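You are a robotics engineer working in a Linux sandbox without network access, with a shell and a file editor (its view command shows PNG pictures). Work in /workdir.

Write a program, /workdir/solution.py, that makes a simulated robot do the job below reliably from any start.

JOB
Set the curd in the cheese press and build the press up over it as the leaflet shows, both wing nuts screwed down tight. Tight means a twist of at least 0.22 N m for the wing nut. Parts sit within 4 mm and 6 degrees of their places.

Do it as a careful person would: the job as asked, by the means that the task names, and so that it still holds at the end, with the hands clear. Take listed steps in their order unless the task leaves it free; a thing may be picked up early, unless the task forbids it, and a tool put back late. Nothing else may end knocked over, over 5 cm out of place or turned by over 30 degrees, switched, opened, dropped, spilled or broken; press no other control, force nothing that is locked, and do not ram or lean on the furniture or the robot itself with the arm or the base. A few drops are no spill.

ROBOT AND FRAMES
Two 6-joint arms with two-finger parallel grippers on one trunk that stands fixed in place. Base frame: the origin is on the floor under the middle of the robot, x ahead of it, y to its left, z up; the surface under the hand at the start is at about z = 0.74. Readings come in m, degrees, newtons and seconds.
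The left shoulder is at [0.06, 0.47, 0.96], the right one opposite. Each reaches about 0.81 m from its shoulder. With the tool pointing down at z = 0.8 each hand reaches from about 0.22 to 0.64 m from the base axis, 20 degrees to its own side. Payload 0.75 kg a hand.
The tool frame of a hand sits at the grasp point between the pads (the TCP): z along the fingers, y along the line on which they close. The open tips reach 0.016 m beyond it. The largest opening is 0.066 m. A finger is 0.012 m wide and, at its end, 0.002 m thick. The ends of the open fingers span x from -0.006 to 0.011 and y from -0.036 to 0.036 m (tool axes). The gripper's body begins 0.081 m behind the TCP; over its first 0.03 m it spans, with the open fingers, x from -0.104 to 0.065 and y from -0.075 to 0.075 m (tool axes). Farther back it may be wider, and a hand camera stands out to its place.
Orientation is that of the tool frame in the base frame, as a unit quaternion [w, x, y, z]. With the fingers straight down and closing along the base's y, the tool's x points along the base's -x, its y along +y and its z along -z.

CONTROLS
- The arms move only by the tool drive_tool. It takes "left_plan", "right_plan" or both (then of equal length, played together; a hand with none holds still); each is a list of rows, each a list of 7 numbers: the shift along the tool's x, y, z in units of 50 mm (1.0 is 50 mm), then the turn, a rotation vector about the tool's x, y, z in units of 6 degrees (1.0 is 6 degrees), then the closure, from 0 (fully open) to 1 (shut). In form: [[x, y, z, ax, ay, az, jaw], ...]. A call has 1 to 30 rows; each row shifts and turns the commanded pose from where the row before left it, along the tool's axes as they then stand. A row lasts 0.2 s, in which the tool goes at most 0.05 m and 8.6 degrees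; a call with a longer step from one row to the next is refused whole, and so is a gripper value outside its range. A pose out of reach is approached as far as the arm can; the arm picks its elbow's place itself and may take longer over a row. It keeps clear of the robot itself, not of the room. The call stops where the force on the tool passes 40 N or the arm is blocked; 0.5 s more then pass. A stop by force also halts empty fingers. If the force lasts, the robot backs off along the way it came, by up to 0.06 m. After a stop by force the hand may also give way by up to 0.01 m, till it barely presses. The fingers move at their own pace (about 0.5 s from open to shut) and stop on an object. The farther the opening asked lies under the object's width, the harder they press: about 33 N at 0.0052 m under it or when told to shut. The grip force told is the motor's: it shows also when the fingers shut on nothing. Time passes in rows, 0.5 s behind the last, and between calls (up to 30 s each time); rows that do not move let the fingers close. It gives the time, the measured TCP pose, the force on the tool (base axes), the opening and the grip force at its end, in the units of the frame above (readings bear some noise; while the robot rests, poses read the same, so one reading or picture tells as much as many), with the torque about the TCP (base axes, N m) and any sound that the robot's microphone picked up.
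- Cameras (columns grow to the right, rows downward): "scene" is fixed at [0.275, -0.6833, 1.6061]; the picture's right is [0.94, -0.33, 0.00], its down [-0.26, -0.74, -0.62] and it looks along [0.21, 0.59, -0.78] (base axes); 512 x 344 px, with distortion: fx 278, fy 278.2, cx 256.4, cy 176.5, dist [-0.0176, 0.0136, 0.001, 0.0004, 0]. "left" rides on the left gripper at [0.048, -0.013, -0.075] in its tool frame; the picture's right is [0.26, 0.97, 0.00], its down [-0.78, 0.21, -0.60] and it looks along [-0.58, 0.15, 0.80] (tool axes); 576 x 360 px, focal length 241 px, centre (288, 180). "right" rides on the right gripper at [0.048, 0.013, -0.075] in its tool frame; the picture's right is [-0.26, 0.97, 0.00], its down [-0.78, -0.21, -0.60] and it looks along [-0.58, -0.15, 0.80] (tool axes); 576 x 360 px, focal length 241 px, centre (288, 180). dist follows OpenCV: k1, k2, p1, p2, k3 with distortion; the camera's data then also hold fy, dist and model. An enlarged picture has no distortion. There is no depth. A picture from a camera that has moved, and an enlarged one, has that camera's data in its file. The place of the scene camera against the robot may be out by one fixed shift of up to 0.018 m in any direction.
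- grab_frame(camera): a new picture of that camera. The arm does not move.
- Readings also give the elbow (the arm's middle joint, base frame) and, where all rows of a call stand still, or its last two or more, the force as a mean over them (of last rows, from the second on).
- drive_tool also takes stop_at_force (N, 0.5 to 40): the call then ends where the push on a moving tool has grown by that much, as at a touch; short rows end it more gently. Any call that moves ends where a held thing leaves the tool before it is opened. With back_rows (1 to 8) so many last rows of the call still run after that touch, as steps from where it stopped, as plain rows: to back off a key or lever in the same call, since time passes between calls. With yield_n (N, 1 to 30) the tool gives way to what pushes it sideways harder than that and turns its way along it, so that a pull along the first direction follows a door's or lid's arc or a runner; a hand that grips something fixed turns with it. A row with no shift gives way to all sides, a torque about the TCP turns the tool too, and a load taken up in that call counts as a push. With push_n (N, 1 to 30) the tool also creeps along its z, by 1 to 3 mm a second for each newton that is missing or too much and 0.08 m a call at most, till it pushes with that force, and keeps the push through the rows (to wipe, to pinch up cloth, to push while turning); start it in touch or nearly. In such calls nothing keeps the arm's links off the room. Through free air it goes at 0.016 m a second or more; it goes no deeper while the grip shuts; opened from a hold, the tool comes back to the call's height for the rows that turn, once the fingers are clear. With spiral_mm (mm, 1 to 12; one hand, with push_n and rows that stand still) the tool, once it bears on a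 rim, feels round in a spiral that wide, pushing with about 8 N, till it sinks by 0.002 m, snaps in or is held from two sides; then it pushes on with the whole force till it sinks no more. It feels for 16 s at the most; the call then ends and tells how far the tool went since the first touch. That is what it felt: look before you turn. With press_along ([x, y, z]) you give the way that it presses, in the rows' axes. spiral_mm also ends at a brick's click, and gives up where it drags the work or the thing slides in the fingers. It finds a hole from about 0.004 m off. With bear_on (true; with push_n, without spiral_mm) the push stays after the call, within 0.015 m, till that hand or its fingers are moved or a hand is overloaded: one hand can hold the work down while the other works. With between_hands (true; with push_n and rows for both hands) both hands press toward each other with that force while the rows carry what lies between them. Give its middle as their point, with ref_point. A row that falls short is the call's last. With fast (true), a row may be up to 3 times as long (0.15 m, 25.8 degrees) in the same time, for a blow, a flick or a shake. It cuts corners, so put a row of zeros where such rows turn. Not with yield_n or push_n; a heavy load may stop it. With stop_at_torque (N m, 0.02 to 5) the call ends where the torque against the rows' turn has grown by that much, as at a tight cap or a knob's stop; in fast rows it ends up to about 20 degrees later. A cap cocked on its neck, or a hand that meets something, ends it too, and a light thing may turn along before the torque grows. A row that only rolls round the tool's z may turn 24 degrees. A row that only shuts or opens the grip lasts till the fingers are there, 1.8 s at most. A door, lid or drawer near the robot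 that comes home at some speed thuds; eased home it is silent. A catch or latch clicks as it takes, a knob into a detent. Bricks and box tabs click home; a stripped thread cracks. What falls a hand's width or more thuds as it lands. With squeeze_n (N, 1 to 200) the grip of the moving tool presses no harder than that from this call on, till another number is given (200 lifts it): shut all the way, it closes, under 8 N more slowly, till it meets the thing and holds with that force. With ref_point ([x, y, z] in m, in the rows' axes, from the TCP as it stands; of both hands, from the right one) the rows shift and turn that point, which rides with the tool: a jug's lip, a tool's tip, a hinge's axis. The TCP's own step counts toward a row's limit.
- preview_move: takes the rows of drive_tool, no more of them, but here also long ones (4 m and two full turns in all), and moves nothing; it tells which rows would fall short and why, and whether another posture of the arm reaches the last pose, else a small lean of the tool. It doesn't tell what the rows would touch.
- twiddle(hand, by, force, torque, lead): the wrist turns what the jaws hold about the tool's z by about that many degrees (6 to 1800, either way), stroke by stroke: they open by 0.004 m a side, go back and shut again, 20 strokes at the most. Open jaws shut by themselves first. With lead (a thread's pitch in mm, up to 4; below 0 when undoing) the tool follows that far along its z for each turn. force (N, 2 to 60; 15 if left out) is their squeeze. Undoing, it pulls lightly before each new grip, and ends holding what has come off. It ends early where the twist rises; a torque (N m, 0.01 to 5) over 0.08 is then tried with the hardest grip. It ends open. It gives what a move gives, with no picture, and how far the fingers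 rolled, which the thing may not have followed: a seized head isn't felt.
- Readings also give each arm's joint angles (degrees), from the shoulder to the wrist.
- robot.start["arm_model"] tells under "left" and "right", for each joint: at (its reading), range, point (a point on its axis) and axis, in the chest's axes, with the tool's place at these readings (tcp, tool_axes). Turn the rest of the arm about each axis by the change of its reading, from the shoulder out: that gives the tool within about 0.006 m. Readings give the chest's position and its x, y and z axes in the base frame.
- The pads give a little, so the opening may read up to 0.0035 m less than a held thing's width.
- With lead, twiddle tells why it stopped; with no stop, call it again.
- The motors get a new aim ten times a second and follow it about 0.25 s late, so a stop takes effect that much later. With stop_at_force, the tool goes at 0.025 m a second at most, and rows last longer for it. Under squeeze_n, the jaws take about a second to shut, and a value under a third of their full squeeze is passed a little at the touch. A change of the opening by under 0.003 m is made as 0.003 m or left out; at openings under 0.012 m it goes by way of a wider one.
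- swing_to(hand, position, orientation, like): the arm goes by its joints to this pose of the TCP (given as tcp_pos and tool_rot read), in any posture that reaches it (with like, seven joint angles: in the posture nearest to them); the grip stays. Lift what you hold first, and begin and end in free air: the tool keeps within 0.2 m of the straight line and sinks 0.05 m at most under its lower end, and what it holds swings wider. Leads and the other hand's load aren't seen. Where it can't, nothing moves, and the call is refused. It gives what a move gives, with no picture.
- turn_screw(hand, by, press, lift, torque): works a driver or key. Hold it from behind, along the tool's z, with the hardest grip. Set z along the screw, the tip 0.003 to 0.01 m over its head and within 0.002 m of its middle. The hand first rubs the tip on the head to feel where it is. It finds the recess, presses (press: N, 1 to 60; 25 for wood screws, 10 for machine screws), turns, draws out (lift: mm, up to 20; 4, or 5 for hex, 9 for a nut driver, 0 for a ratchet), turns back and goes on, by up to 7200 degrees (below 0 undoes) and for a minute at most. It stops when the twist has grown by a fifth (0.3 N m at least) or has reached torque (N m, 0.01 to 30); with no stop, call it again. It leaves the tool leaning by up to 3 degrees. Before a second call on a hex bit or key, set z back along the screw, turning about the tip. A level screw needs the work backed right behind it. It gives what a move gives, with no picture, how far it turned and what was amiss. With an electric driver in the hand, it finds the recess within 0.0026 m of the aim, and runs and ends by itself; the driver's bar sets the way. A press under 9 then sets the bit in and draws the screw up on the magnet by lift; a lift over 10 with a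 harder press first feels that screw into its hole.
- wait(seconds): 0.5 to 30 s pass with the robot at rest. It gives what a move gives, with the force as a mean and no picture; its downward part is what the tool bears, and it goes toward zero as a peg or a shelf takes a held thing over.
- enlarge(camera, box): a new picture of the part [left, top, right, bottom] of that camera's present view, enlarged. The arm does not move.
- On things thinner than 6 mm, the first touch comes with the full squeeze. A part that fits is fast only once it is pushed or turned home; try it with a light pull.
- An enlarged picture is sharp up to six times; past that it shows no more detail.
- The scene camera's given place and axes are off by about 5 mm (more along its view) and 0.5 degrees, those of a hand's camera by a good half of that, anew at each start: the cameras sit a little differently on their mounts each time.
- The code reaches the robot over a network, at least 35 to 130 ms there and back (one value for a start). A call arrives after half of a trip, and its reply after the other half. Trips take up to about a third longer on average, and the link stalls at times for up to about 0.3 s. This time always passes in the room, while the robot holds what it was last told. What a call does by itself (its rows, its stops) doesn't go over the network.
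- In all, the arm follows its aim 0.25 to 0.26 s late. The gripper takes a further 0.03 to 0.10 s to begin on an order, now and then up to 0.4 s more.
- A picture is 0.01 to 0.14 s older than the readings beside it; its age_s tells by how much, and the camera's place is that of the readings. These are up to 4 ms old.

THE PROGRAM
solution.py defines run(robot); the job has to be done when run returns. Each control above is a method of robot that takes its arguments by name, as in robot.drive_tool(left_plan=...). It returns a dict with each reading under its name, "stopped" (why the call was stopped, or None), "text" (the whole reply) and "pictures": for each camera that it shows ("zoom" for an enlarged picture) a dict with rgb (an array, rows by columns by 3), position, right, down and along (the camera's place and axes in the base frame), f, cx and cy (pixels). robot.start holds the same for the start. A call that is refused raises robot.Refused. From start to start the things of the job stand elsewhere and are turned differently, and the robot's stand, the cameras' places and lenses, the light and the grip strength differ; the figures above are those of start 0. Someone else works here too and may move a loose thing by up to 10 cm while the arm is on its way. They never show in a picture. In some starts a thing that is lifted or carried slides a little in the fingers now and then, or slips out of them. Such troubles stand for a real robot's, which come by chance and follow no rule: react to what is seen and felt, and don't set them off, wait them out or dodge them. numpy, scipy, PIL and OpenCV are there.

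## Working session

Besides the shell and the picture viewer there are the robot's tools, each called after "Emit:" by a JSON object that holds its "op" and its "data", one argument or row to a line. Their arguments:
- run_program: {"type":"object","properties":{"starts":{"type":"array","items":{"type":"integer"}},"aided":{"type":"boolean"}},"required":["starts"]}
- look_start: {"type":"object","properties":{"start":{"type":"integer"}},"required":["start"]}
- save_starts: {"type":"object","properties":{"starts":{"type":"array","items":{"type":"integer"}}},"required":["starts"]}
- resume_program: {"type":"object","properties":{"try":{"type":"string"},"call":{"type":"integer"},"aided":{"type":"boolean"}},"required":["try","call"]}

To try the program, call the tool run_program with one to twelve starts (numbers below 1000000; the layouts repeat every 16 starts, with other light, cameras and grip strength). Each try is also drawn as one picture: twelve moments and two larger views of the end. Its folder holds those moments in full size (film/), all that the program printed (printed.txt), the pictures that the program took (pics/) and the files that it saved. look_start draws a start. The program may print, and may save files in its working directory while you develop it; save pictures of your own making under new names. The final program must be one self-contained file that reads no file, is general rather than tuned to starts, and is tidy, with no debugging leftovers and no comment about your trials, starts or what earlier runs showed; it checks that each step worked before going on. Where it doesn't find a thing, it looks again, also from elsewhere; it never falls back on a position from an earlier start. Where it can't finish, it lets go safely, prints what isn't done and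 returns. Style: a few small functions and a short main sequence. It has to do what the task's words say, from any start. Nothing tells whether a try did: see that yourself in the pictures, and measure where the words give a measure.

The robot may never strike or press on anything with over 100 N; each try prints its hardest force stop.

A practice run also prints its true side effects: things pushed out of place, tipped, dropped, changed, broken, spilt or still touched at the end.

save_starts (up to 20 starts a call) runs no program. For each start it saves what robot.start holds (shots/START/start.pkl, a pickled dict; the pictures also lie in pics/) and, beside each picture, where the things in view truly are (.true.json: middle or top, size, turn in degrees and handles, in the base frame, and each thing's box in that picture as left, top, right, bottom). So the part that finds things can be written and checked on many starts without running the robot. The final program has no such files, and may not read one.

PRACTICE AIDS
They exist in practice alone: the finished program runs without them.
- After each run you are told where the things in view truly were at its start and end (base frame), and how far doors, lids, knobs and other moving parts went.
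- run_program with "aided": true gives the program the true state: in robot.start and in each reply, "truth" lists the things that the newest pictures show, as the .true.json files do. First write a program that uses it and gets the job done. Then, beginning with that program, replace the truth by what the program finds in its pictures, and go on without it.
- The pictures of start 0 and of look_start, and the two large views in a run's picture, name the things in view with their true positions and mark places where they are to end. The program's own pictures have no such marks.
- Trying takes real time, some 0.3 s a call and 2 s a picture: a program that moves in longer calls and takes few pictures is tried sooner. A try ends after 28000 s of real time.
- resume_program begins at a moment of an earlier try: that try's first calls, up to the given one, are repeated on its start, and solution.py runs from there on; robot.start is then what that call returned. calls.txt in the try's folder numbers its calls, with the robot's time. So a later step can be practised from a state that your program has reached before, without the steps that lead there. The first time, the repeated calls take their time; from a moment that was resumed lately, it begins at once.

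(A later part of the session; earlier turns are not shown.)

```bash
cd /workdir; cat src/d_kin.py src/e_arm.py src/f_cal.py src/g_plan.py
```

```text
# ---------------------------------------------------------------- the arms' kinematics (joint angles in degrees)

SHOULDERS = {"left": np.array([0.06, 0.47, 0.96]), "right": np.array([0.06, -0.47, 0.96])}
UPPER_ARM, FOREARM, HAND = 0.3058, 0.3, 0.1997
JOINTS = [(Z, 0), (Y, UPPER_ARM), (Y, FOREARM), (Z, 0), (Y, 0), (Z, HAND)]


def turns(axis, degrees):
    """Rotation matrices about one axis for an array of angles."""
    across, angles = np.cross(np.eye(3), axis), np.radians(degrees)[..., None, None]
    return np.eye(3) + np.sin(angles) * across + (1 - np.cos(angles)) * across @ across


def links(shoulder, angles):
    """The pose at the end of each link, for one set of angles or an array of them. The last is the tool's."""
    pose, poses = np.tile(shift(*shoulder), (*np.shape(angles)[:-1], 1, 1)), []
    for (axis, reach), angle in zip(JOINTS, np.moveaxis(angles, -1, 0)):
        pose = pose.copy()
        pose[..., :3, :3] = pose[..., :3, :3] @ turns(axis, angle)
        pose[..., :3, 3] += reach * pose[..., :3, 2]
        poses.append(pose)
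    return poses


def angles_for(shoulder, poses):
    """The joint angles that give tool poses, elbow up. Out of reach, the arm is stretched toward them."""
    wrist = poses[..., :3, 3] - HAND * poses[..., :3, 2] - shoulder
    span = np.clip(length(wrist), 0.05, UPPER_ARM + FOREARM)
    waist = np.degrees(np.arctan2(wrist[..., 1], wrist[..., 0]))
    elbow = np.arccos(np.clip((span ** 2 - UPPER_ARM ** 2 - FOREARM ** 2) / (2 * UPPER_ARM * FOREARM), -1, 1))
    lean = (np.arctan2(length(wrist[..., :2]), wrist[..., 2])
            - np.arctan2(FOREARM * np.sin(elbow), UPPER_ARM + FOREARM * np.cos(elbow)))
    rest = np.swapaxes(turns(Z, waist) @ turns(Y, np.degrees(lean + elbow)), -1, -2) @ poses[..., :3, :3]
    roll, spin = np.arctan2(rest[..., 1, 2], rest[..., 0, 2]), np.arctan2(rest[..., 2, 1], -rest[..., 2, 0])
    pitch = np.arccos(np.clip(rest[..., 2, 2], -1, 1))
    return np.stack([waist, *np.degrees([lean, elbow, roll, pitch, spin])], -1)


# ---------------------------------------------------------------- an arm

# What sets the true hand apart from its readings: offsets of the six joints (degrees), a shift of the shoulder,
# and a step of the camera on its mount.
FLAW_SPREAD = np.r_[1.5, 1.5, 1.5, 3, 3, 3, 3 * MM, 3 * MM, 1 * MM, [5 * MM] * 3, [0.25] * 3]


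def play(angles):
    """How far each joint trails its aim, through friction."""
    return np.array([0.3, 0.45 + 0.4 * abs(math.sin(math.radians(angles[1]))), 0.38, 0.08, 0.15, 0.15])


def in_steps(shoulder, corners, stride):
    """Joint angles along straight lines between the corners, so close that the tool goes a stride (m) at most.
    The elbow goes slowly when it is nearly straight, where its drag reads as a great force."""
    path = []
    for start, end in zip(corners, corners[1:]):
        poses = links(shoulder, np.linspace(start, end, 9))[-1]
        spins = Rotation.from_matrix(poses[1:, :3, :3] @ np.swapaxes(poses[:-1, :3, :3], 1, 2)).magnitude()
        count = max(8 * length(np.diff(poses[:, :3, 3], axis=0)).max() / stride, abs(end - start)[2] / max(0.12 * min(start[2], end[2]), 2),
                    8 * np.degrees(spins).max() / min(300 * stride + 2, 7 + 30 * stride))
        path.extend(np.linspace(start, end, int(count) + 2)[1:])


class Arm:
    """One arm with its gripper and camera. Poses and angles are true ones, unless they are called readings."""

    def __init__(self, robot, side):
        self.robot, self.side, self.flaws, self.sightings = robot, side, 0 * FLAW_SPREAD, []
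        self.closure, self.load, self.sag, self.floor = 0.0, None, np.zeros(6), TABLE
        self.rest = shift(*SHOULDERS[side]) @ turn(Z, -75 * np.sign(SHOULDERS[side][1])) @ shift(0.21, 0, 0.14) @ turn(Y, 180)
        self.read(robot.start)
        self.aim = self.readings

    def read(self, reply):
        pose = shift(*reply[self.side + "_tcp_pos"])
        pose[:3, :3] = Rotation.from_quat(np.roll(reply[self.side + "_tool_rot"], -1)).as_matrix()
        self.readings, self.opening = angles_for(SHOULDERS[self.side], pose), reply[self.side + "_opening"]
        self.force, self.torque = (np.array(reply[self.side + name]) for name in ("_force", "_torque"))
        self.reply = reply
        if self.load:
            self.load[0].pose = self.pose @ self.load[1]

    @property
    def shoulder(self):
        return SHOULDERS[self.side] + self.flaws[6:9]

    @property
    def angles(self):
        return self.readings + self.flaws[:6]

    @property
    def pose(self):
        return links(self.shoulder, self.angles)[-1]

    def body(self):
        poses = links(self.shoulder, self.angles)
        return [Thing("hand", poses[5], PALM + fingers(self.opening) + knuckles(self.opening)),
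                *(Thing("limb", pose, [Tube(45, -300, 0)]) for pose in poses[1:3])]

    def camera(self, readings, flaws):
        tool = links(SHOULDERS[self.side] + flaws[6:9], readings + flaws[:6])[-1]
        return tool @ nudged(camera_mount(self.side), flaws[9:])

    def send(self, orders, **options):
        """Plays rows, each given as joint readings to aim at and a closure. Tells whether nothing stopped the arm."""
        for first in range(0, len(orders), 30):
            rows = []
            for aim, self.closure in orders[first:first + 30]:
                before, after = links(self.shoulder, np.array([self.aim, aim]))[-1]
                step = step_between(np.eye(4), inverse(before) @ after).round(7)
                rows.append([float(value) for value in (*step[:3] / 0.05, *step[3:] / 6, self.closure)])
                self.aim = aim
            self.read(self.robot.drive_tool(**{self.side + "_plan": rows}, **options))
            if self.reply["stopped"]:
                self.aim = self.readings
                if self.load and "left the tool" in self.reply["stopped"]:
                    thing, self.load = self.load[0], None
                    raise lost(thing, "slipped out of the fingers")
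                return False
        return True

    def drive(self, corners, stride, learn=0.6, **options):
        """Goes through the corners (joint angles), each joint's aim leading it by its play.
        Of what it misses them by, it takes a share for the arm's sag; in touch with things that share is to be 0."""
        corners = np.array(corners) - self.flaws[:6]
        corners[:, 2] = np.maximum(corners[:, 2], 11)
        aims, reached, ways = [self.aim], self.readings, np.zeros(6)
        for wanted in in_steps(self.shoulder, [self.readings, *corners], stride):
            moves = abs(wanted - reached) > 0.06
            ways, reached = np.where(moves, np.sign(wanted - reached), ways), np.where(moves, wanted, reached)
            aims.append(reached + ways * play(reached) - self.sag)
        aims = [aim for pair in zip(aims, aims[1:]) for aim in in_steps(self.shoulder, pair, 0.048)]
        done = self.send([(aim, self.closure) for aim in aims], **options)
        if done:
            self.sag = np.clip(self.sag + learn * (self.readings - reached), -3, 3)
        return done

    def glide(self, poses, stride=0.01, **options):
        """Goes in straight lines from where the tool is through the poses."""
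        path = []
        for start, end in zip([self.pose, *poses], poses):
            step = step_between(start, end)
            count = int(max(length(step[:3]) / stride, length(step[3:]) / 4)) + 1
            path += [nudged(start, step * part / count) for part in range(1, count + 1)]
        corners = angles_for(self.shoulder, np.array(path))
        if abs(np.diff(corners, axis=0, prepend=[self.angles])).max() > 40 or corners[:, 2].min() < 3:
            raise Trouble(f"the {self.side} arm cannot go straight there")
        return self.drive(corners, 0.02, **options)

    def settle(self, pose, within=1.2 * MM):
        """Brings the tool to the pose in free air, most exactly in the level."""
        for learn in (0.5, 0.4, 0.3, 0.25, 0.2, 0.2):
            self.glide([pose], 0.006, learn=learn)
            if length(step_between(self.pose, pose) * [1, 1, 0.3, 0.4 * MM, 0.4 * MM, 0.4 * MM]) < within:
                break

    def grip(self, opening, **options):
        self.closure = 1 - min(opening / 0.066, 1)
        self.read(self.robot.drive_tool(**{self.side + "_plan": [[0] * 6 + [self.closure]] * 2}, **options))

    def view(self, points):
        """A picture, enlarged round the points."""
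        view = enlarged(self.robot, self.side, self.camera(self.readings, self.flaws), FOCAL, FRAME, points)
        view.screens = [Thing("hand", self.pose, fingers(self.opening) + knuckles(self.opening))]
        return view


# ---------------------------------------------------------------- measuring the arms' flaws

def sight_base(view, guess, doubt):
    """The base's pose in one view, if the guess is up to doubt (degrees) off; also its knowledge and match."""
    starts = [start for spin, rise in itertools.product(np.linspace(-doubt, doubt, 5), (-3, 0, 3))
              for start in slide(PLATE, shift(0, 0, rise * doubt * MM) @ guess @ turn(Z, spin), view, view.focal * doubt / 40, 2)]
    spread, fits = spread_of(5 * doubt, 5 * doubt, doubt, doubt), []
    for _, pose in best(starts, 4):
        pose, _ = refine(PLATE, pose, [view], spread, guess, (8, 6, 4, 3, 2))
        pose, knowledge = refine(BASE, pose, [view], spread, guess, (8, 6, 5, 4, 3, 2, 2))
        fits.append((match(BASE, pose, [view]), pose, knowledge))
    return best(fits)[0]


def sight_fingers(view, tool, opening):
    """The tool's pose as the fingers show it in one view; also its knowledge and match."""
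    solids, view.screens = fingers(opening), [Thing("hand", tool, knuckles(opening))]
    ray = unit(place_of(tool) - view.eye)
    starts = [slide(solids, shift(*ray * depth) @ tool, view, view.focal / 9)[0] for depth in np.arange(-12, 13, 2) * MM]
    fits = [refine(solids, pose, [view], spread_of(5, 5, 0.4, 0.4), tool) for _, pose in best(starts, 3)]
    return best([(match(solids, pose, [view]), pose, knowledge) for pose, knowledge in fits])[0]


def note_sighting(arm, view, pose, knowledge, of_base):
    doubt = np.linalg.inv(knowledge + np.eye(6)) + spread_of(0.3, 0.3, 0.1, 0.1) ** 2
    arm.sightings.append((of_base, arm.readings, view.camera, pose, np.linalg.cholesky(np.linalg.inv(doubt)).T))


def calibrate(arms, base):
    """Finds the arms' flaws and the base's pose that explain all sightings best. Gives the pose."""
    def unpack(values):
        return (values[3:].reshape(len(arms), -1) * FLAW_SPREAD,
                shift(*place_of(base)[:2] + 0.1 * values[:2], TABLE) @ turn(Z, heading(base) + 30 * values[2]))

    def misfits(values):
        flaws, pose = unpack(values)
        for arm, own in zip(arms, flaws):
            cameras = arm.camera(np.array([sighting[1] for sighting in arm.sightings]).reshape(-1, 6), own)
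            for (of_base, _, believed, seen, weight), camera in zip(arm.sightings, cameras):
                relative = inverse(camera) @ pose if of_base else inverse(nudged(camera_mount(arm.side), own[9:]))
                yield weight @ step_between(seen, believed @ relative)

    fit = optimize.least_squares(lambda values: np.concatenate([values, *misfits(values)]),
                                 np.zeros(3 + len(arms) * len(FLAW_SPREAD)), loss="soft_l1", ftol=1e-4)
    flaws, pose = unpack(fit.x)
    for arm, own in zip(arms, flaws):
        arm.flaws = own
    return pose


# ---------------------------------------------------------------- the scene, and ways through it

STAND = Thing("stand", np.eye(4), [box((-400, 178), (-700, 700), (0, 835)), *(Tube(85, 835, 1000, at=(60, y)) for y in (-470, 470))])
TABLE_END, BACK, LIFT, REGRIP = 0.635, 0.05, 0.035, 3
# How far back from a pose the hand needs room. As the arm is soft, its fingertips may come to rest on what a part lies on.
APPROACH, EXACTLY, NEARLY = (0.003, BACK / 2, BACK), (0,), (0.006,)


def arm_balls(arm, angles, openings, load=None):
    """For some postures: middles and radii of balls that fill the hand, the forearm and the hand's load."""
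    balls, poses = hand_balls(arm.side), links(arm.shoulder, angles)
    if load:
        points = apply(load[1], outer_points(load[0].kind))
        balls = np.r_[balls, np.c_[points, np.zeros((len(points), 2))]]
    hand = balls[:, :3] + np.reshape(openings, (-1, 1, 1)) * balls[:, 4:] * Y
    hand = hand @ np.swapaxes(poses[5][:, :3, :3], 1, 2) + poses[5][:, None, :3, 3]
    forearm = poses[2][:, None, :3, 3] - np.linspace(0, FOREARM, 7)[:, None] * poses[2][:, None, :3, 2]
    return np.concatenate([hand, forearm], 1), np.r_[balls[:, 3], [38 * MM] * 7]


def gaps(middles, radii, things):
    """For each set of balls, the least distance to the things, the robot's stand and the table's ends (0.05 m at most)."""
    gap = np.minimum(TABLE_END - abs(middles[..., 1]) - radii, 0.05)
    for thing in [STAND, *things]:
        local = apply(inverse(thing.pose), middles)
        low, high = bounds(thing.solids)
        near = ((local > low - 0.09) & (local < high + 0.09)).all(-1)
        for solid in thing.solids if near.any() else ():
            gap[near] = np.minimum(gap[near], solid.distance(local[near]) - np.broadcast_to(radii, gap.shape)[near])
    return gap.min(-1)


def strain(angles):
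    """How awkward postures are: 0 for easy ones, infinite for those that will not do."""
    _, shoulder, elbow, roll, pitch, spin = np.moveaxis(angles, -1, 0)
    room = np.stack([shoulder + 60, 79 - shoulder, elbow - 14, 155 - elbow, 110 - abs(roll), pitch - 12, 122 - pitch,
                     168 - abs(spin)], -1)
    cost = (np.maximum(1 - room / 15, 0) ** 2).sum(-1) + np.maximum(1.5 - elbow / 28, 0) ** 2 + (abs(roll) + abs(spin) / 3) / 300
    return np.where(room.min(-1) > 0, cost, np.inf)


def room(arm, angles, things):
    """For some postures: how far the arm and its load keep from the things and the arm's floor."""
    middles, radii = arm_balls(arm, angles, arm.opening, arm.load)
    things = without(things, arm.load and arm.load[0])
    return np.minimum(gaps(middles, radii, things), (middles[..., 2] - radii).min(-1) - arm.floor)


def route(arm, goal, things, margin):
    """Corners (joint angles) of a way to the goal that keeps the margin wherever its ends allow, or None."""
    def clear(start, end):
        path = in_steps(arm.shoulder, [start, end], 0.012)
        away = length(links(arm.shoulder, path)[-1][:, None, :3, 3] - ends[:, :3, 3])
        return (room(arm, path, things) > np.minimum((room_at_ends - 3 * MM + 0.15 * away).min(1), margin)).all()

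    ends = links(arm.shoulder, np.array([arm.angles, goal]))[-1]
    room_at_ends = room(arm, np.array([arm.angles, goal]), things)
    shifts = [*np.outer(np.arange(0.04, 0.33, 0.04), Z), *CHANCE.uniform((-0.15, -0.15, 0), (0.1, 0.15, 0.35), (40, 3))]
    stops = angles_for(arm.shoulder, np.array([arm.rest, *(shift(*by) @ end for end in ends for by in shifts)]))
    stops[:, 2] = np.maximum(stops[:, 2], 16)
    stops = np.r_[stops, (stops[0] + stops[1::3]) / 2]
    stops = np.r_[[arm.angles, goal], stops[np.isfinite(strain(stops)) & (room(arm, stops, things) > margin)]]
    costs, checked = length((stops[:, None] - stops) * [1, 1, 0.7, 0.3, 0.3, 0.1]) + 5, set()
    for _ in range(250):
        before, way = csgraph.dijkstra(costs, indices=0, return_predecessors=True)[1], [1]
        while way[0] > 0:
            way.insert(0, before[way[0]])
        if way[0] < 0:
            break
        blocked = next((leg for leg in zip(way, way[1:]) if leg not in checked and not clear(*stops[list(leg)])), None)
        if blocked is None:
            return stops[way[1:]]
        checked.update(itertools.takewhile(lambda leg: leg != blocked, zip(way, way[1:])))
        costs[blocked] = np.inf
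    return None


# ---------------------------------------------------------------- grips

# The tool's pose in a part's frame, the part's width between the fingers, the opening to come with, and a drawback.
Grip = collections.namedtuple("Grip", "pose width opening drawback")


def leaning(point, depth, width, most, drawback=0.0, frame=np.eye(4)):
    """Grips that shut along the frame's y on a point that lies depth behind the tips (mm), at leans up to the most."""
    return [Grip(shift(*np.array(point) * MM) @ frame @ turn(Y, 180 + lean) @ shift(-3.7 * MM, 0, (depth - 16) * MM),
                 width * MM, (width + (8 if width == 41 else 12)) * MM, drawback + (lean / 45) ** 2) for lean in range(-most, most + 1, 10)]


GRIPS = {"dish": [grip for y in (-68.2, 68.2) for grip in leaning((0, y, 16), 8, 3.7, 50)],
         "hoop": [grip for y in (-47, 47) for grip in leaning((0, y, 65), 9, 4, 50)],
         "follower": leaning((0, 0, 22), 6, 20, 40),
         "block": leaning((0, 0, 35), 9, 43, 60),
         "bar": [grip for x in (-50, -25, 0, 25, 50) for skew in (0, -10, 10)
                 for grip in leaning((x, 0, 10.5), 6, 34, 10 if skew else 50, abs(x) / 100 + abs(skew) / 5, turn(X, skew))],
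         "spring": leaning((0, 0, 28), 7, 18, 90),
         "washer": [*leaning((0, 0, 1.5), 4, 26, 60), *leaning((0, 0, 1.5), 1.5, 26, 30, 1.5)],
         "nut": [*leaning((0, 0, 15.5), 4, 41, 140), *leaning((0, 0, 15.5), 1.5, 41, 140, 2),
                 *(grip for spin in (90, -90) for skew in (0, -25, 25)
                   for grip in leaning((5.5, 0, 5.5), 3.5, 11, 50, 2 + abs(skew) / 10, turn(X, skew) @ turn(Y, 90) @ turn(Z, spin)))]}


SPRING_FLIP = shift(0, 0, 40 * MM) @ turn(X, 180)


def look_alikes(kind, pose):
    """The poses in which a part fills the same space. On its way down a rod, a nut may be turned any way."""
    fixed = kind == "bar" or kind == "nut" and pose[2, 3] < TABLE + 0.19
    spins = [turn(Z, angle) for angle in range(0, 360, 180 if fixed else 15)]
    flips = [np.eye(4)] + [SPRING_FLIP] * (kind == "spring")
    return np.array([pose @ flip @ spin for flip in flips for spin in spins])


def tool_costs(arm, tools, openings, backs, rise, things):
    """How awkward tool poses are, if the hand needs room at some distances back along its axis, and to go up by rise."""
    angles = angles_for(arm.shoulder, np.array([*(tools @ shift(0, 0, -back) for back in backs),
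                                                *(shift(0, 0, rise * part) @ tools for part in (0.5, 1))]))
    costs = strain(angles).max(0) + np.where((np.ptp(angles, axis=0).max(-1) < 70) & (abs(tools[..., 2, 1]) < 0.6), 0, np.inf)
    fit = np.isfinite(costs)
    if fit.any():
        middles, radii = arm_balls(arm, angles[:, fit].reshape(-1, 6), np.tile(np.broadcast_to(openings, fit.shape)[fit], len(angles)))
        gap = gaps(middles, radii, things).reshape(len(angles), -1).min(0)
        above = (middles[..., 2] - radii).min(-1)[:len(gap)] - TABLE
        costs[fit] += np.where((gap > 0.5 * MM) & (above > -1.5 * MM), 2 * np.exp(-abs(gap) / (5 * MM)), np.inf)
        costs[fit] += np.maximum(1 - above / MM, 0) + 5 * tools[fit][:, 2, 1] ** 2
    return costs


def holding_costs(arm, kind, pose, backs, rise, things, grips):
    """For each grip and each way to hold a part with it at the pose: how awkward that is, and the tool's pose."""
    tools = look_alikes(kind, pose) @ np.array([grip.pose for grip in grips])[:, None]
    return tool_costs(arm, tools, [[grip.opening] for grip in grips], backs, rise, things), tools


def resting_places(kind, things):
    """Poses on free spots of the table, where a part can be gripped anew."""
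    spots = np.array(list(itertools.product(np.arange(0.24, 0.58, 0.02), np.arange(-0.5, 0.51, 0.02), [TABLE])))
    stances = [turn(Z, yaw) for yaw in range(0, 180, 30 if kind in ("bar", "nut") else 180)]
    stances += [lying(kind, yaw) for yaw in range(0, 360, 45) if kind in ("nut", "spring")]
    places = []
    for stance in stances:
        points = spots[:, None] + apply(stance, outer_points(kind)[::1 + len(outer_points(kind)) // 40])
        free = spots[(gaps(points, 0, things) > 25 * MM) & (points[..., 0].min(1) > 0.22)]
        for home in [(0.3, 0), (0.36, -0.3), (0.36, 0.3), (0.3, 0), (0.3, 0), (0.5, -0.45)] * (1 if len(stances) > 1 else 3):
            if len(free):
                places.append(shift(*free[length(free[:, :2] - home).argmin()]) @ stance)
                free = free[length(free[:, :2] - places[-1][:2, 3]) > 0.06]
    return places


def lift_for(thing, things):
    """How far a part has to go straight up to be free of the press."""
    rises, press = np.arange(LIFT, 0.2, 0.01), [other for other in without(things, thing) if other.fitted]
    return rises[np.argmax(gaps(apply(thing.pose, outer_points(thing.kind)) + rises[:, None, None] * Z, 0, press) > 0.015)]


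def costs_at(arms, kind, pose, backs, rise, things):
    """For each arm and grip: how awkward it is to hold a part at the pose."""
    return np.concatenate([holding_costs(arm, kind, pose, backs, rise, things, GRIPS[kind])[0].min(1) for arm in arms])


def next_move(arms, thing, goal, rise, things, tries=0):
    """The first of the easiest moves that bring a part to the goal: the arm, its grip and the stopover, if there is one.
    The more tries there have been, the more the choice is left to chance."""
    kind, grips, others = thing.kind, GRIPS[thing.kind], without(things, thing)
    out_of_sight = [max(10 * np.sign(arm.shoulder[1]) * grip.pose[1, 3], 0) for arm in arms for grip in grips]
    drawbacks = np.tile([grip.drawback for grip in grips], len(arms)) + out_of_sight + CHANCE.uniform(0, tries / 3, len(out_of_sight))
    askew = np.tile([np.inf if abs(grip.pose[2, 1]) > 0.01 else 0 for grip in grips], len(arms))
    first = costs_at(arms, kind, thing.pose, APPROACH, lift_for(thing, things), things)
    places, costs = [goal], [costs_at(arms, kind, goal, EXACTLY, rise, others) + askew]
    if (first + drawbacks + costs[0]).min() > REGRIP + 2:
        places += resting_places(kind, others)
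        costs += [costs_at(arms, kind, pose, APPROACH, LIFT, others) for pose in places[1:]]
    costs, to_go = np.array(costs), np.r_[0, np.full(len(places) - 1, np.inf)]
    for _ in range(3):
        to_go[1:] = (costs[1:] + drawbacks + (costs + to_go[:, None]).min(0)).min(1) + REGRIP + tries / 2
    totals = first + drawbacks + costs + to_go[:, None]
    if not np.isfinite(totals.min()):
        return None
    place, choice = np.unravel_index(totals.argmin(), totals.shape)
    return arms[choice // len(grips)], grips[choice % len(grips)], places[place] if place else None
```

```bash
cd /workdir; cat src/h_move.py src/h_survey.py
```

```text
# ---------------------------------------------------------------- moving and looking

class Bench:
    """The arms and all that is known to stand on the table."""

    def __init__(self, robot):
        self.robot, self.arms, self.things, self.base = robot, [Arm(robot, side) for side in SHOULDERS], [], None
        self.tries = collections.Counter()

    def other(self, arm):
        return self.arms[1 - self.arms.index(arm)]

    def around(self, arm):
        return self.things + self.other(arm).body()

    def all(self, kind):
        return [thing for thing in self.things if thing.kind == kind]

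    def keep_above(self, height):
        """Has the arms travel above whatever may stand unseen, up to this height over the table."""
        for arm in self.arms:
            arm.floor = TABLE + height

    def move_press(self, pose):
        """Notes a new pose of the base, and so of all that is fitted to it."""
        motion = on_table(pose) @ inverse(self.base.pose)
        for thing in self.things:
            if thing.fitted:
                thing.pose = motion @ thing.pose


def on_table(pose):
    return shift(*place_of(pose)[:2], TABLE) @ turn(Z, heading(pose))


def travel(bench, arm, poses):
    """Takes the tool to the first of the poses that has a clear way, the slower the narrower that is. Gives that pose."""
    for pose, margin in itertools.product(poses, (0.03, 0.017, 0.009)):
        way = route(arm, angles_for(arm.shoulder, pose), bench.around(arm), margin)
        if way is not None:
            if not arm.drive(np.repeat(way, 2, axis=0), 1.2 * margin):
                raise Trouble(f"the {arm.side} arm was stopped on its way")
            return pose
    raise Trouble(f"the {arm.side} arm found no clear way")


def raise_hand(arm, rise):
    arm.drive(angles_for(arm.shoulder, np.array([shift(0, 0, part) @ arm.pose for part in np.linspace(0, rise, 6)[1:]])), 0.02)


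def park(bench, arm):
    if length(place_of(arm.rest - arm.pose)) > 0.03:
        travel(bench, arm, [arm.rest])


def go(bench, arm, poses):
    """Travels when the other arm has made room."""
    park(bench, bench.other(arm))
    return travel(bench, arm, poses)


def vantages(arm, points, things, distances, slopes, count):
    """Tool poses, unlike each other, from which the camera sees most of the points past the things.
    It looks down on them from within the given distances and slopes (degrees)."""
    tries = 4000
    slope, compass = np.radians(CHANCE.uniform((slopes[0], 0), (slopes[1], 360), (tries, 2))).T
    along = -np.c_[np.cos(slope) * np.cos(compass), np.cos(slope) * np.sin(compass), np.sin(slope)]
    right, away = unit(np.cross(along, CHANCE.normal(size=(tries, 3)))), CHANCE.uniform(*distances, tries)
    cameras = np.tile(np.eye(4), (tries, 1, 1))
    cameras[:, :3] = np.stack([right, np.cross(along, right), along, points.mean(0) - along * away[:, None]], -1)
    tools = cameras @ inverse(camera_mount(arm.side) @ turn(X, 14))
    angles = angles_for(arm.shoulder, tools)
    costs, chosen = strain(angles) + 2 * away + np.maximum(abs(angles[:, 0]) - 50, 0) / 15, []
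    fit = np.flatnonzero(np.isfinite(costs))
    if len(fit):
        covered = screened(things, np.tile(points, (len(fit), 1)), np.repeat(cameras[fit, :3, 3], len(points), 0), MM)
        costs[fit] += np.where(room(arm, angles[fit], things) > 0.04, 6 * covered.reshape(len(fit), -1).mean(1), np.inf)
    while len(chosen) < count and np.isfinite(costs.min()):
        chosen.append(costs.argmin())
        costs += np.exp(-length((angles - angles[chosen[-1]]) / 120) ** 2) + 4 * np.exp(-2 * length(along - along[chosen[-1]]) ** 2)
    return tools[chosen]


def nearest_arm(bench, point):
    return min(bench.arms, key=lambda arm: length(arm.shoulder - point))


def look(bench, arm, points):
    """An enlarged view of the points."""
    view = arm.view(points)
    view.screens += [STAND, *bench.around(arm)]
    return view


def views_of(bench, *things, margin=0.02):
    """Close views of each of the things from two sides. The first of them is seen best."""
    first, views = things[0], []
    arm, near = nearest_arm(bench, place_of(first.pose)), 0.16 + 0.5 * length(np.subtract(*bounds(first.solids)))
    tools = vantages(arm, points_on(first), without(bench.around(arm), first), (near, near + 0.25), (35, 85), 6)
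    for side in (1, 0):
        go(bench, arm, tools[side::2])
        views += [look(bench, arm, corners_of(thing, margin)) for thing in things[::-1]]
    return views


# ---------------------------------------------------------------- taking and setting down

def tools_for(bench, arm, thing, pose, backs, rise, grip):
    """The easiest tool poses that have a part in the grip at the pose."""
    around = bench.things if pose is thing.pose else without(bench.things, thing)
    (costs,), (tools,) = holding_costs(arm, thing.kind, pose, backs, rise, around, [grip])
    return tools[np.argsort(costs)[:min(np.isfinite(costs).sum(), 5)]]


def present_grip(arm):
    return Grip(inverse(arm.load[1]), arm.opening, arm.opening + 0.011, 0)


def carry(bench, arm, pose, depth, rise):
    """Brings the load to rise above a pose or a look-alike of it, in which it can go on down by the depth. Gives that pose."""
    thing, held = arm.load
    tools = tools_for(bench, arm, thing, shift(0, 0, -depth) @ pose, NEARLY, depth + rise, present_grip(arm))
    pose = shift(0, 0, -rise) @ go(bench, arm, shift(0, 0, depth + rise) @ tools) @ held
    if pose[2, 2] < -0.9:
        pose, thing.pose, arm.load = pose @ SPRING_FLIP, thing.pose @ SPRING_FLIP, (thing, held @ SPRING_FLIP)
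    look_at_load(bench, arm, 1.5, (0, -10, 10))
    return pose


def take(bench, arm, thing, grip):
    """Grips a part, after a last look at it, and lifts it."""
    lift = lift_for(thing, bench.things)
    tools = tools_for(bench, arm, thing, thing.pose, APPROACH, lift, grip)
    arm.grip(grip.opening)
    tool = go(bench, arm, tools @ shift(0, 0, -BACK)) @ shift(0, 0, BACK)
    for back in (0.02, 0.012):
        score, pose = locate(thing, [thing.pose], [look(bench, arm, corners_of(thing, 0.012))], spread_of(3, 0.7, 0.5, 4))
        if score < 0.35:
            raise lost(thing)
        if thing.kind not in ("bar", "nut"):
            pose = pose @ turn(Z, -step_between(np.eye(4), inverse(thing.pose) @ pose)[5])
        tool, thing.pose = pose @ inverse(thing.pose) @ tool, pose
        arm.settle(tool @ shift(0, 0, -back), 1.5 * MM)
    arm.glide([tool @ shift(0, 0, MM)], 0.006, learn=0)
    off = step_between(np.eye(4), inverse(tool) @ arm.pose) * [1, 0, 1, 0, 1, 0]
    arm.grip(0, squeeze_n=200)
    if abs(arm.opening - grip.width + 1.5 * MM) > 3.5 * MM:
        let_go(arm, grip.opening, LIFT)
        raise lost(thing, "was missed by the fingers")
    arm.load = thing, inverse(grip.pose @ nudged(np.eye(4), off))
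    arm.glide([shift(0, 0, lift + 0.005) @ tool])


def let_go(arm, opening, rise):
    arm.load = None
    arm.grip(opening)
    raise_hand(arm, rise)


def set_down(bench, arm, pose):
    """Puts the load on the table."""
    thing, pose = arm.load[0], carry(bench, arm, pose, 0, LIFT)
    arm.settle(shift(0, 0, 6 * MM) @ pose @ inverse(arm.load[1]), 1.5 * MM)
    arm.glide([pose @ inverse(arm.load[1])], 0.003, learn=0)
    let_go(arm, present_grip(arm).opening, LIFT)
    thing.pose = pose


def look_at_load(bench, arm, slip, swings=(0,)):
    """Measures how the part has shifted (by about slip, in mm), swung or slid down between the fingers. Gives its match."""
    thing, axes, pads = arm.load[0], arm.pose[:3, :3], arm.pose @ shift(0.0037, 0, 0.012)
    shifts, spins = axes * [slip, 0.4, slip] * MM, axes * [1, 5, 1]
    spread = np.block([[shifts, np.cross(np.radians(spins.T), place_of(thing.pose - pads)).T], [0 * spins, spins]])
    guesses = [shift(0, 0, -sunk * slip * MM) @ pads @ turn(Y, swing) @ inverse(pads) @ thing.pose
               for sunk in (0, 2.5, 5) for swing in swings]
    score, pose = locate(thing, guesses, [look(bench, arm, corners_of(thing, 0.01))], spread)
    if score > 0.25:
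        thing.pose, arm.load = pose, (thing, inverse(arm.pose) @ pose)
    return score


# ---------------------------------------------------------------- finding the things

COUNTS = {"board": 1, "dish": 1, "hoop": 1, "follower": 1, "bar": 2, "block": 1, "washer": 2, "spring": 2, "nut": 2}
LEAST_MATCH = collections.defaultdict(lambda: 0.5, base=0.35, leaflet=0.35, board=0.35, spring=0.3, nut=0.36)
SUPPORTS = (0, 8, 16, PLATE_TOP)
TILES = np.array([(x, y, TABLE) for y in np.arange(-0.5, 0.51, 0.2) for x in (0.28, 0.46, 0.63)])
TILE = np.array(list(itertools.product((-0.15, 0, 0.15), (-0.15, 0, 0.15), [0.03])))
PARTS_HEIGHT, TALLEST, ATTEMPTS = 0.08, 0.27, 8


def may_rest(thing, things):
    """Whether the thing is clear of the others, and lies on the table or on one of them."""
    points = apply(thing.pose, outer_points(thing.kind))
    underside = points[points[:, 2] < points[:, 2].min() + 3 * MM]
    underside = np.r_[underside, [underside.mean(0)]] - 4 * MM * Z
    borne = underside[:, 2].min() < TABLE + MM or gaps(underside, 0, things) < MM
    apart = all(length(middle_of(thing) - middle_of(other)) > 12 * MM for other in things)
    return borne and apart and gaps(points, 0, things) > -3.5 * MM


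def pick_out(mosaic, kind, things, count):
    """What may be things of the kind, beside the known ones, with their matches: the best first."""
    heights, found = SUPPORTS if kind in COUNTS and kind != "board" else [0], []
    for family in stances(kind):
        poses = [pose for height in heights for pose in mosaic.candidates(SHAPES[kind], shift(0, 0, height * MM) @ family, 150)]
        guesses = (Thing(kind, pose) for _, pose in best(poses, len(poses)))
        for thing in itertools.islice((guess for guess in guesses if may_rest(guess, things)), count):
            shares, views = zip(*best([(view.shows(points_on(thing)).mean(), view) for view in mosaic.views], 4))
            score, thing.pose = locate(thing, [thing.pose], views, spread_of(mosaic.pitch / MM, 1, 3, 5), 2)
            found.append((score * min(shares[0] / 0.7, 1) * may_rest(thing, things), thing))
    return best(found, count)


def examine(bench, thing):
    """Measures a thing from close up, and searches round it in case it lies otherwise. Tells whether it is there."""
    size = length(np.subtract(*bounds(thing.solids)))
    others = [other for other in without(bench.things, thing) if not (thing.fitted and other.fitted)]
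    views = [view.of(thing) for view in views_of(bench, thing, margin=0.02 + 0.05 * size)]
    mosaic = Mosaic(views, corners_of(thing, 0.04 + 0.2 * size), max(1.2 * MM, size / 150))
    fits = [(score, other.pose) for score, other in pick_out(mosaic, thing.kind, others, 5)]
    fits.append(locate(thing, [thing.pose], views, spread_of(4, 2, 5, 6)))
    score, pose = max(fits, key=lambda fit: fit[0] - 3 * max(length(place_of(fit[1] - thing.pose)) - size, 0))
    if score < LEAST_MATCH[thing.kind]:
        return False
    if thing is bench.base:
        bench.move_press(pose if abs(step_between(thing.pose, pose)[5]) < 90 else pose @ turn(Z, 180))
    else:
        thing.pose = on_table(pose) if thing.kind == "board" else pose
    return True


def scene_view(bench, points):
    picture, camera = bench.robot.grab_frame(camera="scene")["pictures"]["scene"], np.eye(4)
    camera[:3] = np.transpose([picture[name] for name in ("right", "down", "along", "position")])
    view = enlarged(bench.robot, "scene", camera, picture["f"], np.array(picture["rgb"].shape[1::-1]), points)
    view.screens = [STAND, *bench.arms[0].body(), *bench.arms[1].body()]
    return view


def overviews(bench):
    """Views of the whole table: by turns the scene camera's, and a hand's from high above."""
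    points = np.array(list(itertools.product((0.25, 0.5, 0.8), (-0.55, 0, 0.25), (TABLE, TABLE + TALLEST))))
    for arm in 3 * bench.arms:
        yield scene_view(bench, points)
        go(bench, arm, vantages(arm, points, [], (0.45, 0.7), (40, 85), 3))
        yield look(bench, arm, points)


def spot_leaflet(views, middle, reach, pitch):
    """The score and the pose, within reach of the middle, with which the four sides of the leaflet's face best suit the views."""
    face, steps, fits = SHAPES["leaflet"][0].corners[[0, 3, 5, 2]], np.arange(-reach, reach, pitch), []
    points, spots = np.linspace(face, np.roll(face, 1, 0), 18, axis=1), middle + list(itertools.product(steps[abs(steps) < 0.25], steps, [0]))
    masks = [view.shows(view.eye + 0.9 * view.ray(view.pixels()), 4).astype(np.float32) for view in views]
    for stance in (turn(Z, yaw) for yaw in range(-120, -59, 2)):
        total = count = 0
        for view, mask in zip(views, masks):
            pixels, blur = view.project(spots[:, None, None] + apply(stance, points)), 0.6 * pitch * view.focal / length(view.eye - middle)
            seen, normals = sample(mask, pixels), unit(pixels[:, :, -1:] - pixels[:, :, :1])[..., ::-1] * [1, -1]
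            total, count = total + view.agreement(pixels, normals, blur) * seen, count + seen
        scores = np.sqrt(np.maximum((total / np.maximum(count, 1)).mean(-1), 0)).mean(-1) ** 2
        fits.append((scores.max(), shift(*spots[scores.argmax()]) @ stance))
    return best(fits)[0]


def find_tall_things(bench):
    """Finds the press's base and the leaflet roughly. The more views there have been, the less clear the best of them need be."""
    bases, leaflets = [], []
    for count, view in enumerate(overviews(bench)):
        leaflets.append(spot_leaflet([view], np.array([0.7, 0, TABLE]), 0.6, 0.008))
        leaflet_match, pose = best(leaflets)[0]
        leaflet = Thing("leaflet", shift(-0.025) @ pose)
        bases += pick_out(Mosaic([view], TABLE_TOP, 5 * MM), "base", [leaflet], 12)
        base_match, base = best([(score * may_rest(base, [leaflet]), base) for score, base in bases])[0]
        if min(base_match, leaflet_match) > 0.36 - 0.01 * count:
            bench.things, bench.base, base.pose, base.fitted = [base, leaflet], base, on_table(base.pose), True
            return
    raise Trouble("the press's base or the leaflet is not to be found")


def measure_leaflet(bench):
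    """Measures the leaflet from close up. Till then it is taken to stand somewhat nearer than it seemed."""
    leaflet = bench.all("leaflet")[0]
    views = [view.of(leaflet) for _ in range(2) for view in views_of(bench, leaflet, margin=0.06)]
    score, pose = spot_leaflet(views, place_of(leaflet.pose) + 0.025 * X, 0.08, 0.004)
    if score < LEAST_MATCH["leaflet"]:
        raise Trouble("the leaflet is not where it seemed")
    leaflet.pose = pose


def missing(bench):
    return [kind for kind, count in COUNTS.items() if len(bench.all(kind)) < count]


def tile_view(bench, spot):
    arm = nearest_arm(bench, spot)
    go(bench, arm, vantages(arm, spot + TILE, bench.around(arm), (0.3, 0.45), (50, 90), 3))
    return look(bench, arm, spot + TILE)


def survey(bench, *rounds):
    """Looks at rounds of spots on the table until all parts are found, and confirms each find from close up."""
    views, refuted = [], []
    bench.keep_above(PARTS_HEIGHT)
    for spots in filter(len, rounds):
        if not missing(bench):
            break
        views += [tile_view(bench, spot) for spot in spots]
        mosaic = Mosaic(views, TABLE_TOP, 2 * MM)
        for kind in missing(bench):
            fits = [thing for score, thing in pick_out(mosaic, kind, bench.things, 14) if score > 0.75 * LEAST_MATCH[kind]]
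            for thing in fits[:6]:
                spot = points_on(thing).mean(0)
                tried = any(kind == other and length(spot - place) < 0.015 for other, place in refuted)
                if kind in missing(bench) and not tried and may_rest(thing, bench.things):
                    if examine(bench, thing) and may_rest(thing, bench.things):
                        bench.things.append(thing)
                        for view in views:
                            view.screens.append(thing)
                    else:
                        refuted.append((kind, spot))
    if missing(bench):
        raise Trouble(f"a {missing(bench)[0]} is not to be found")
    bench.keep_above(0)


def measure_arm(bench, arm):
    """Calibrates an arm and its camera on its own fingers and on the press's base."""
    base, count = bench.base, 0
    for opening in (0.04, 0.05, 0.066):
        arm.grip(opening)
        view = arm.view(apply(arm.pose, np.array(list(itertools.product((-15, 15), (-50, 50), (-10, 30)))) * MM))
        score, pose, knowledge = sight_fingers(view, arm.pose, arm.opening)
        if score > 0.35:
            note_sighting(arm, view, pose, knowledge, False)
    for tool in vantages(arm, points_on(base), bench.around(arm), (0.27, 0.45), (35, 85), 16):
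        if count < 10:
            go(bench, arm, [tool, arm.pose])
            view = look(bench, arm, corners_of(base, 0.04 if count < 2 else 0.01)).of(base)
            score, pose, knowledge = sight_base(view, base.pose, 7 if count < 3 else 3)
            if score > 0.48:
                note_sighting(arm, view, pose, knowledge, True)
                base.pose, count = calibrate([other for other in bench.arms if other.sightings], base.pose), count + 1
    if count < 5:
        raise Trouble(f"the {arm.side} camera does not find the base")
```

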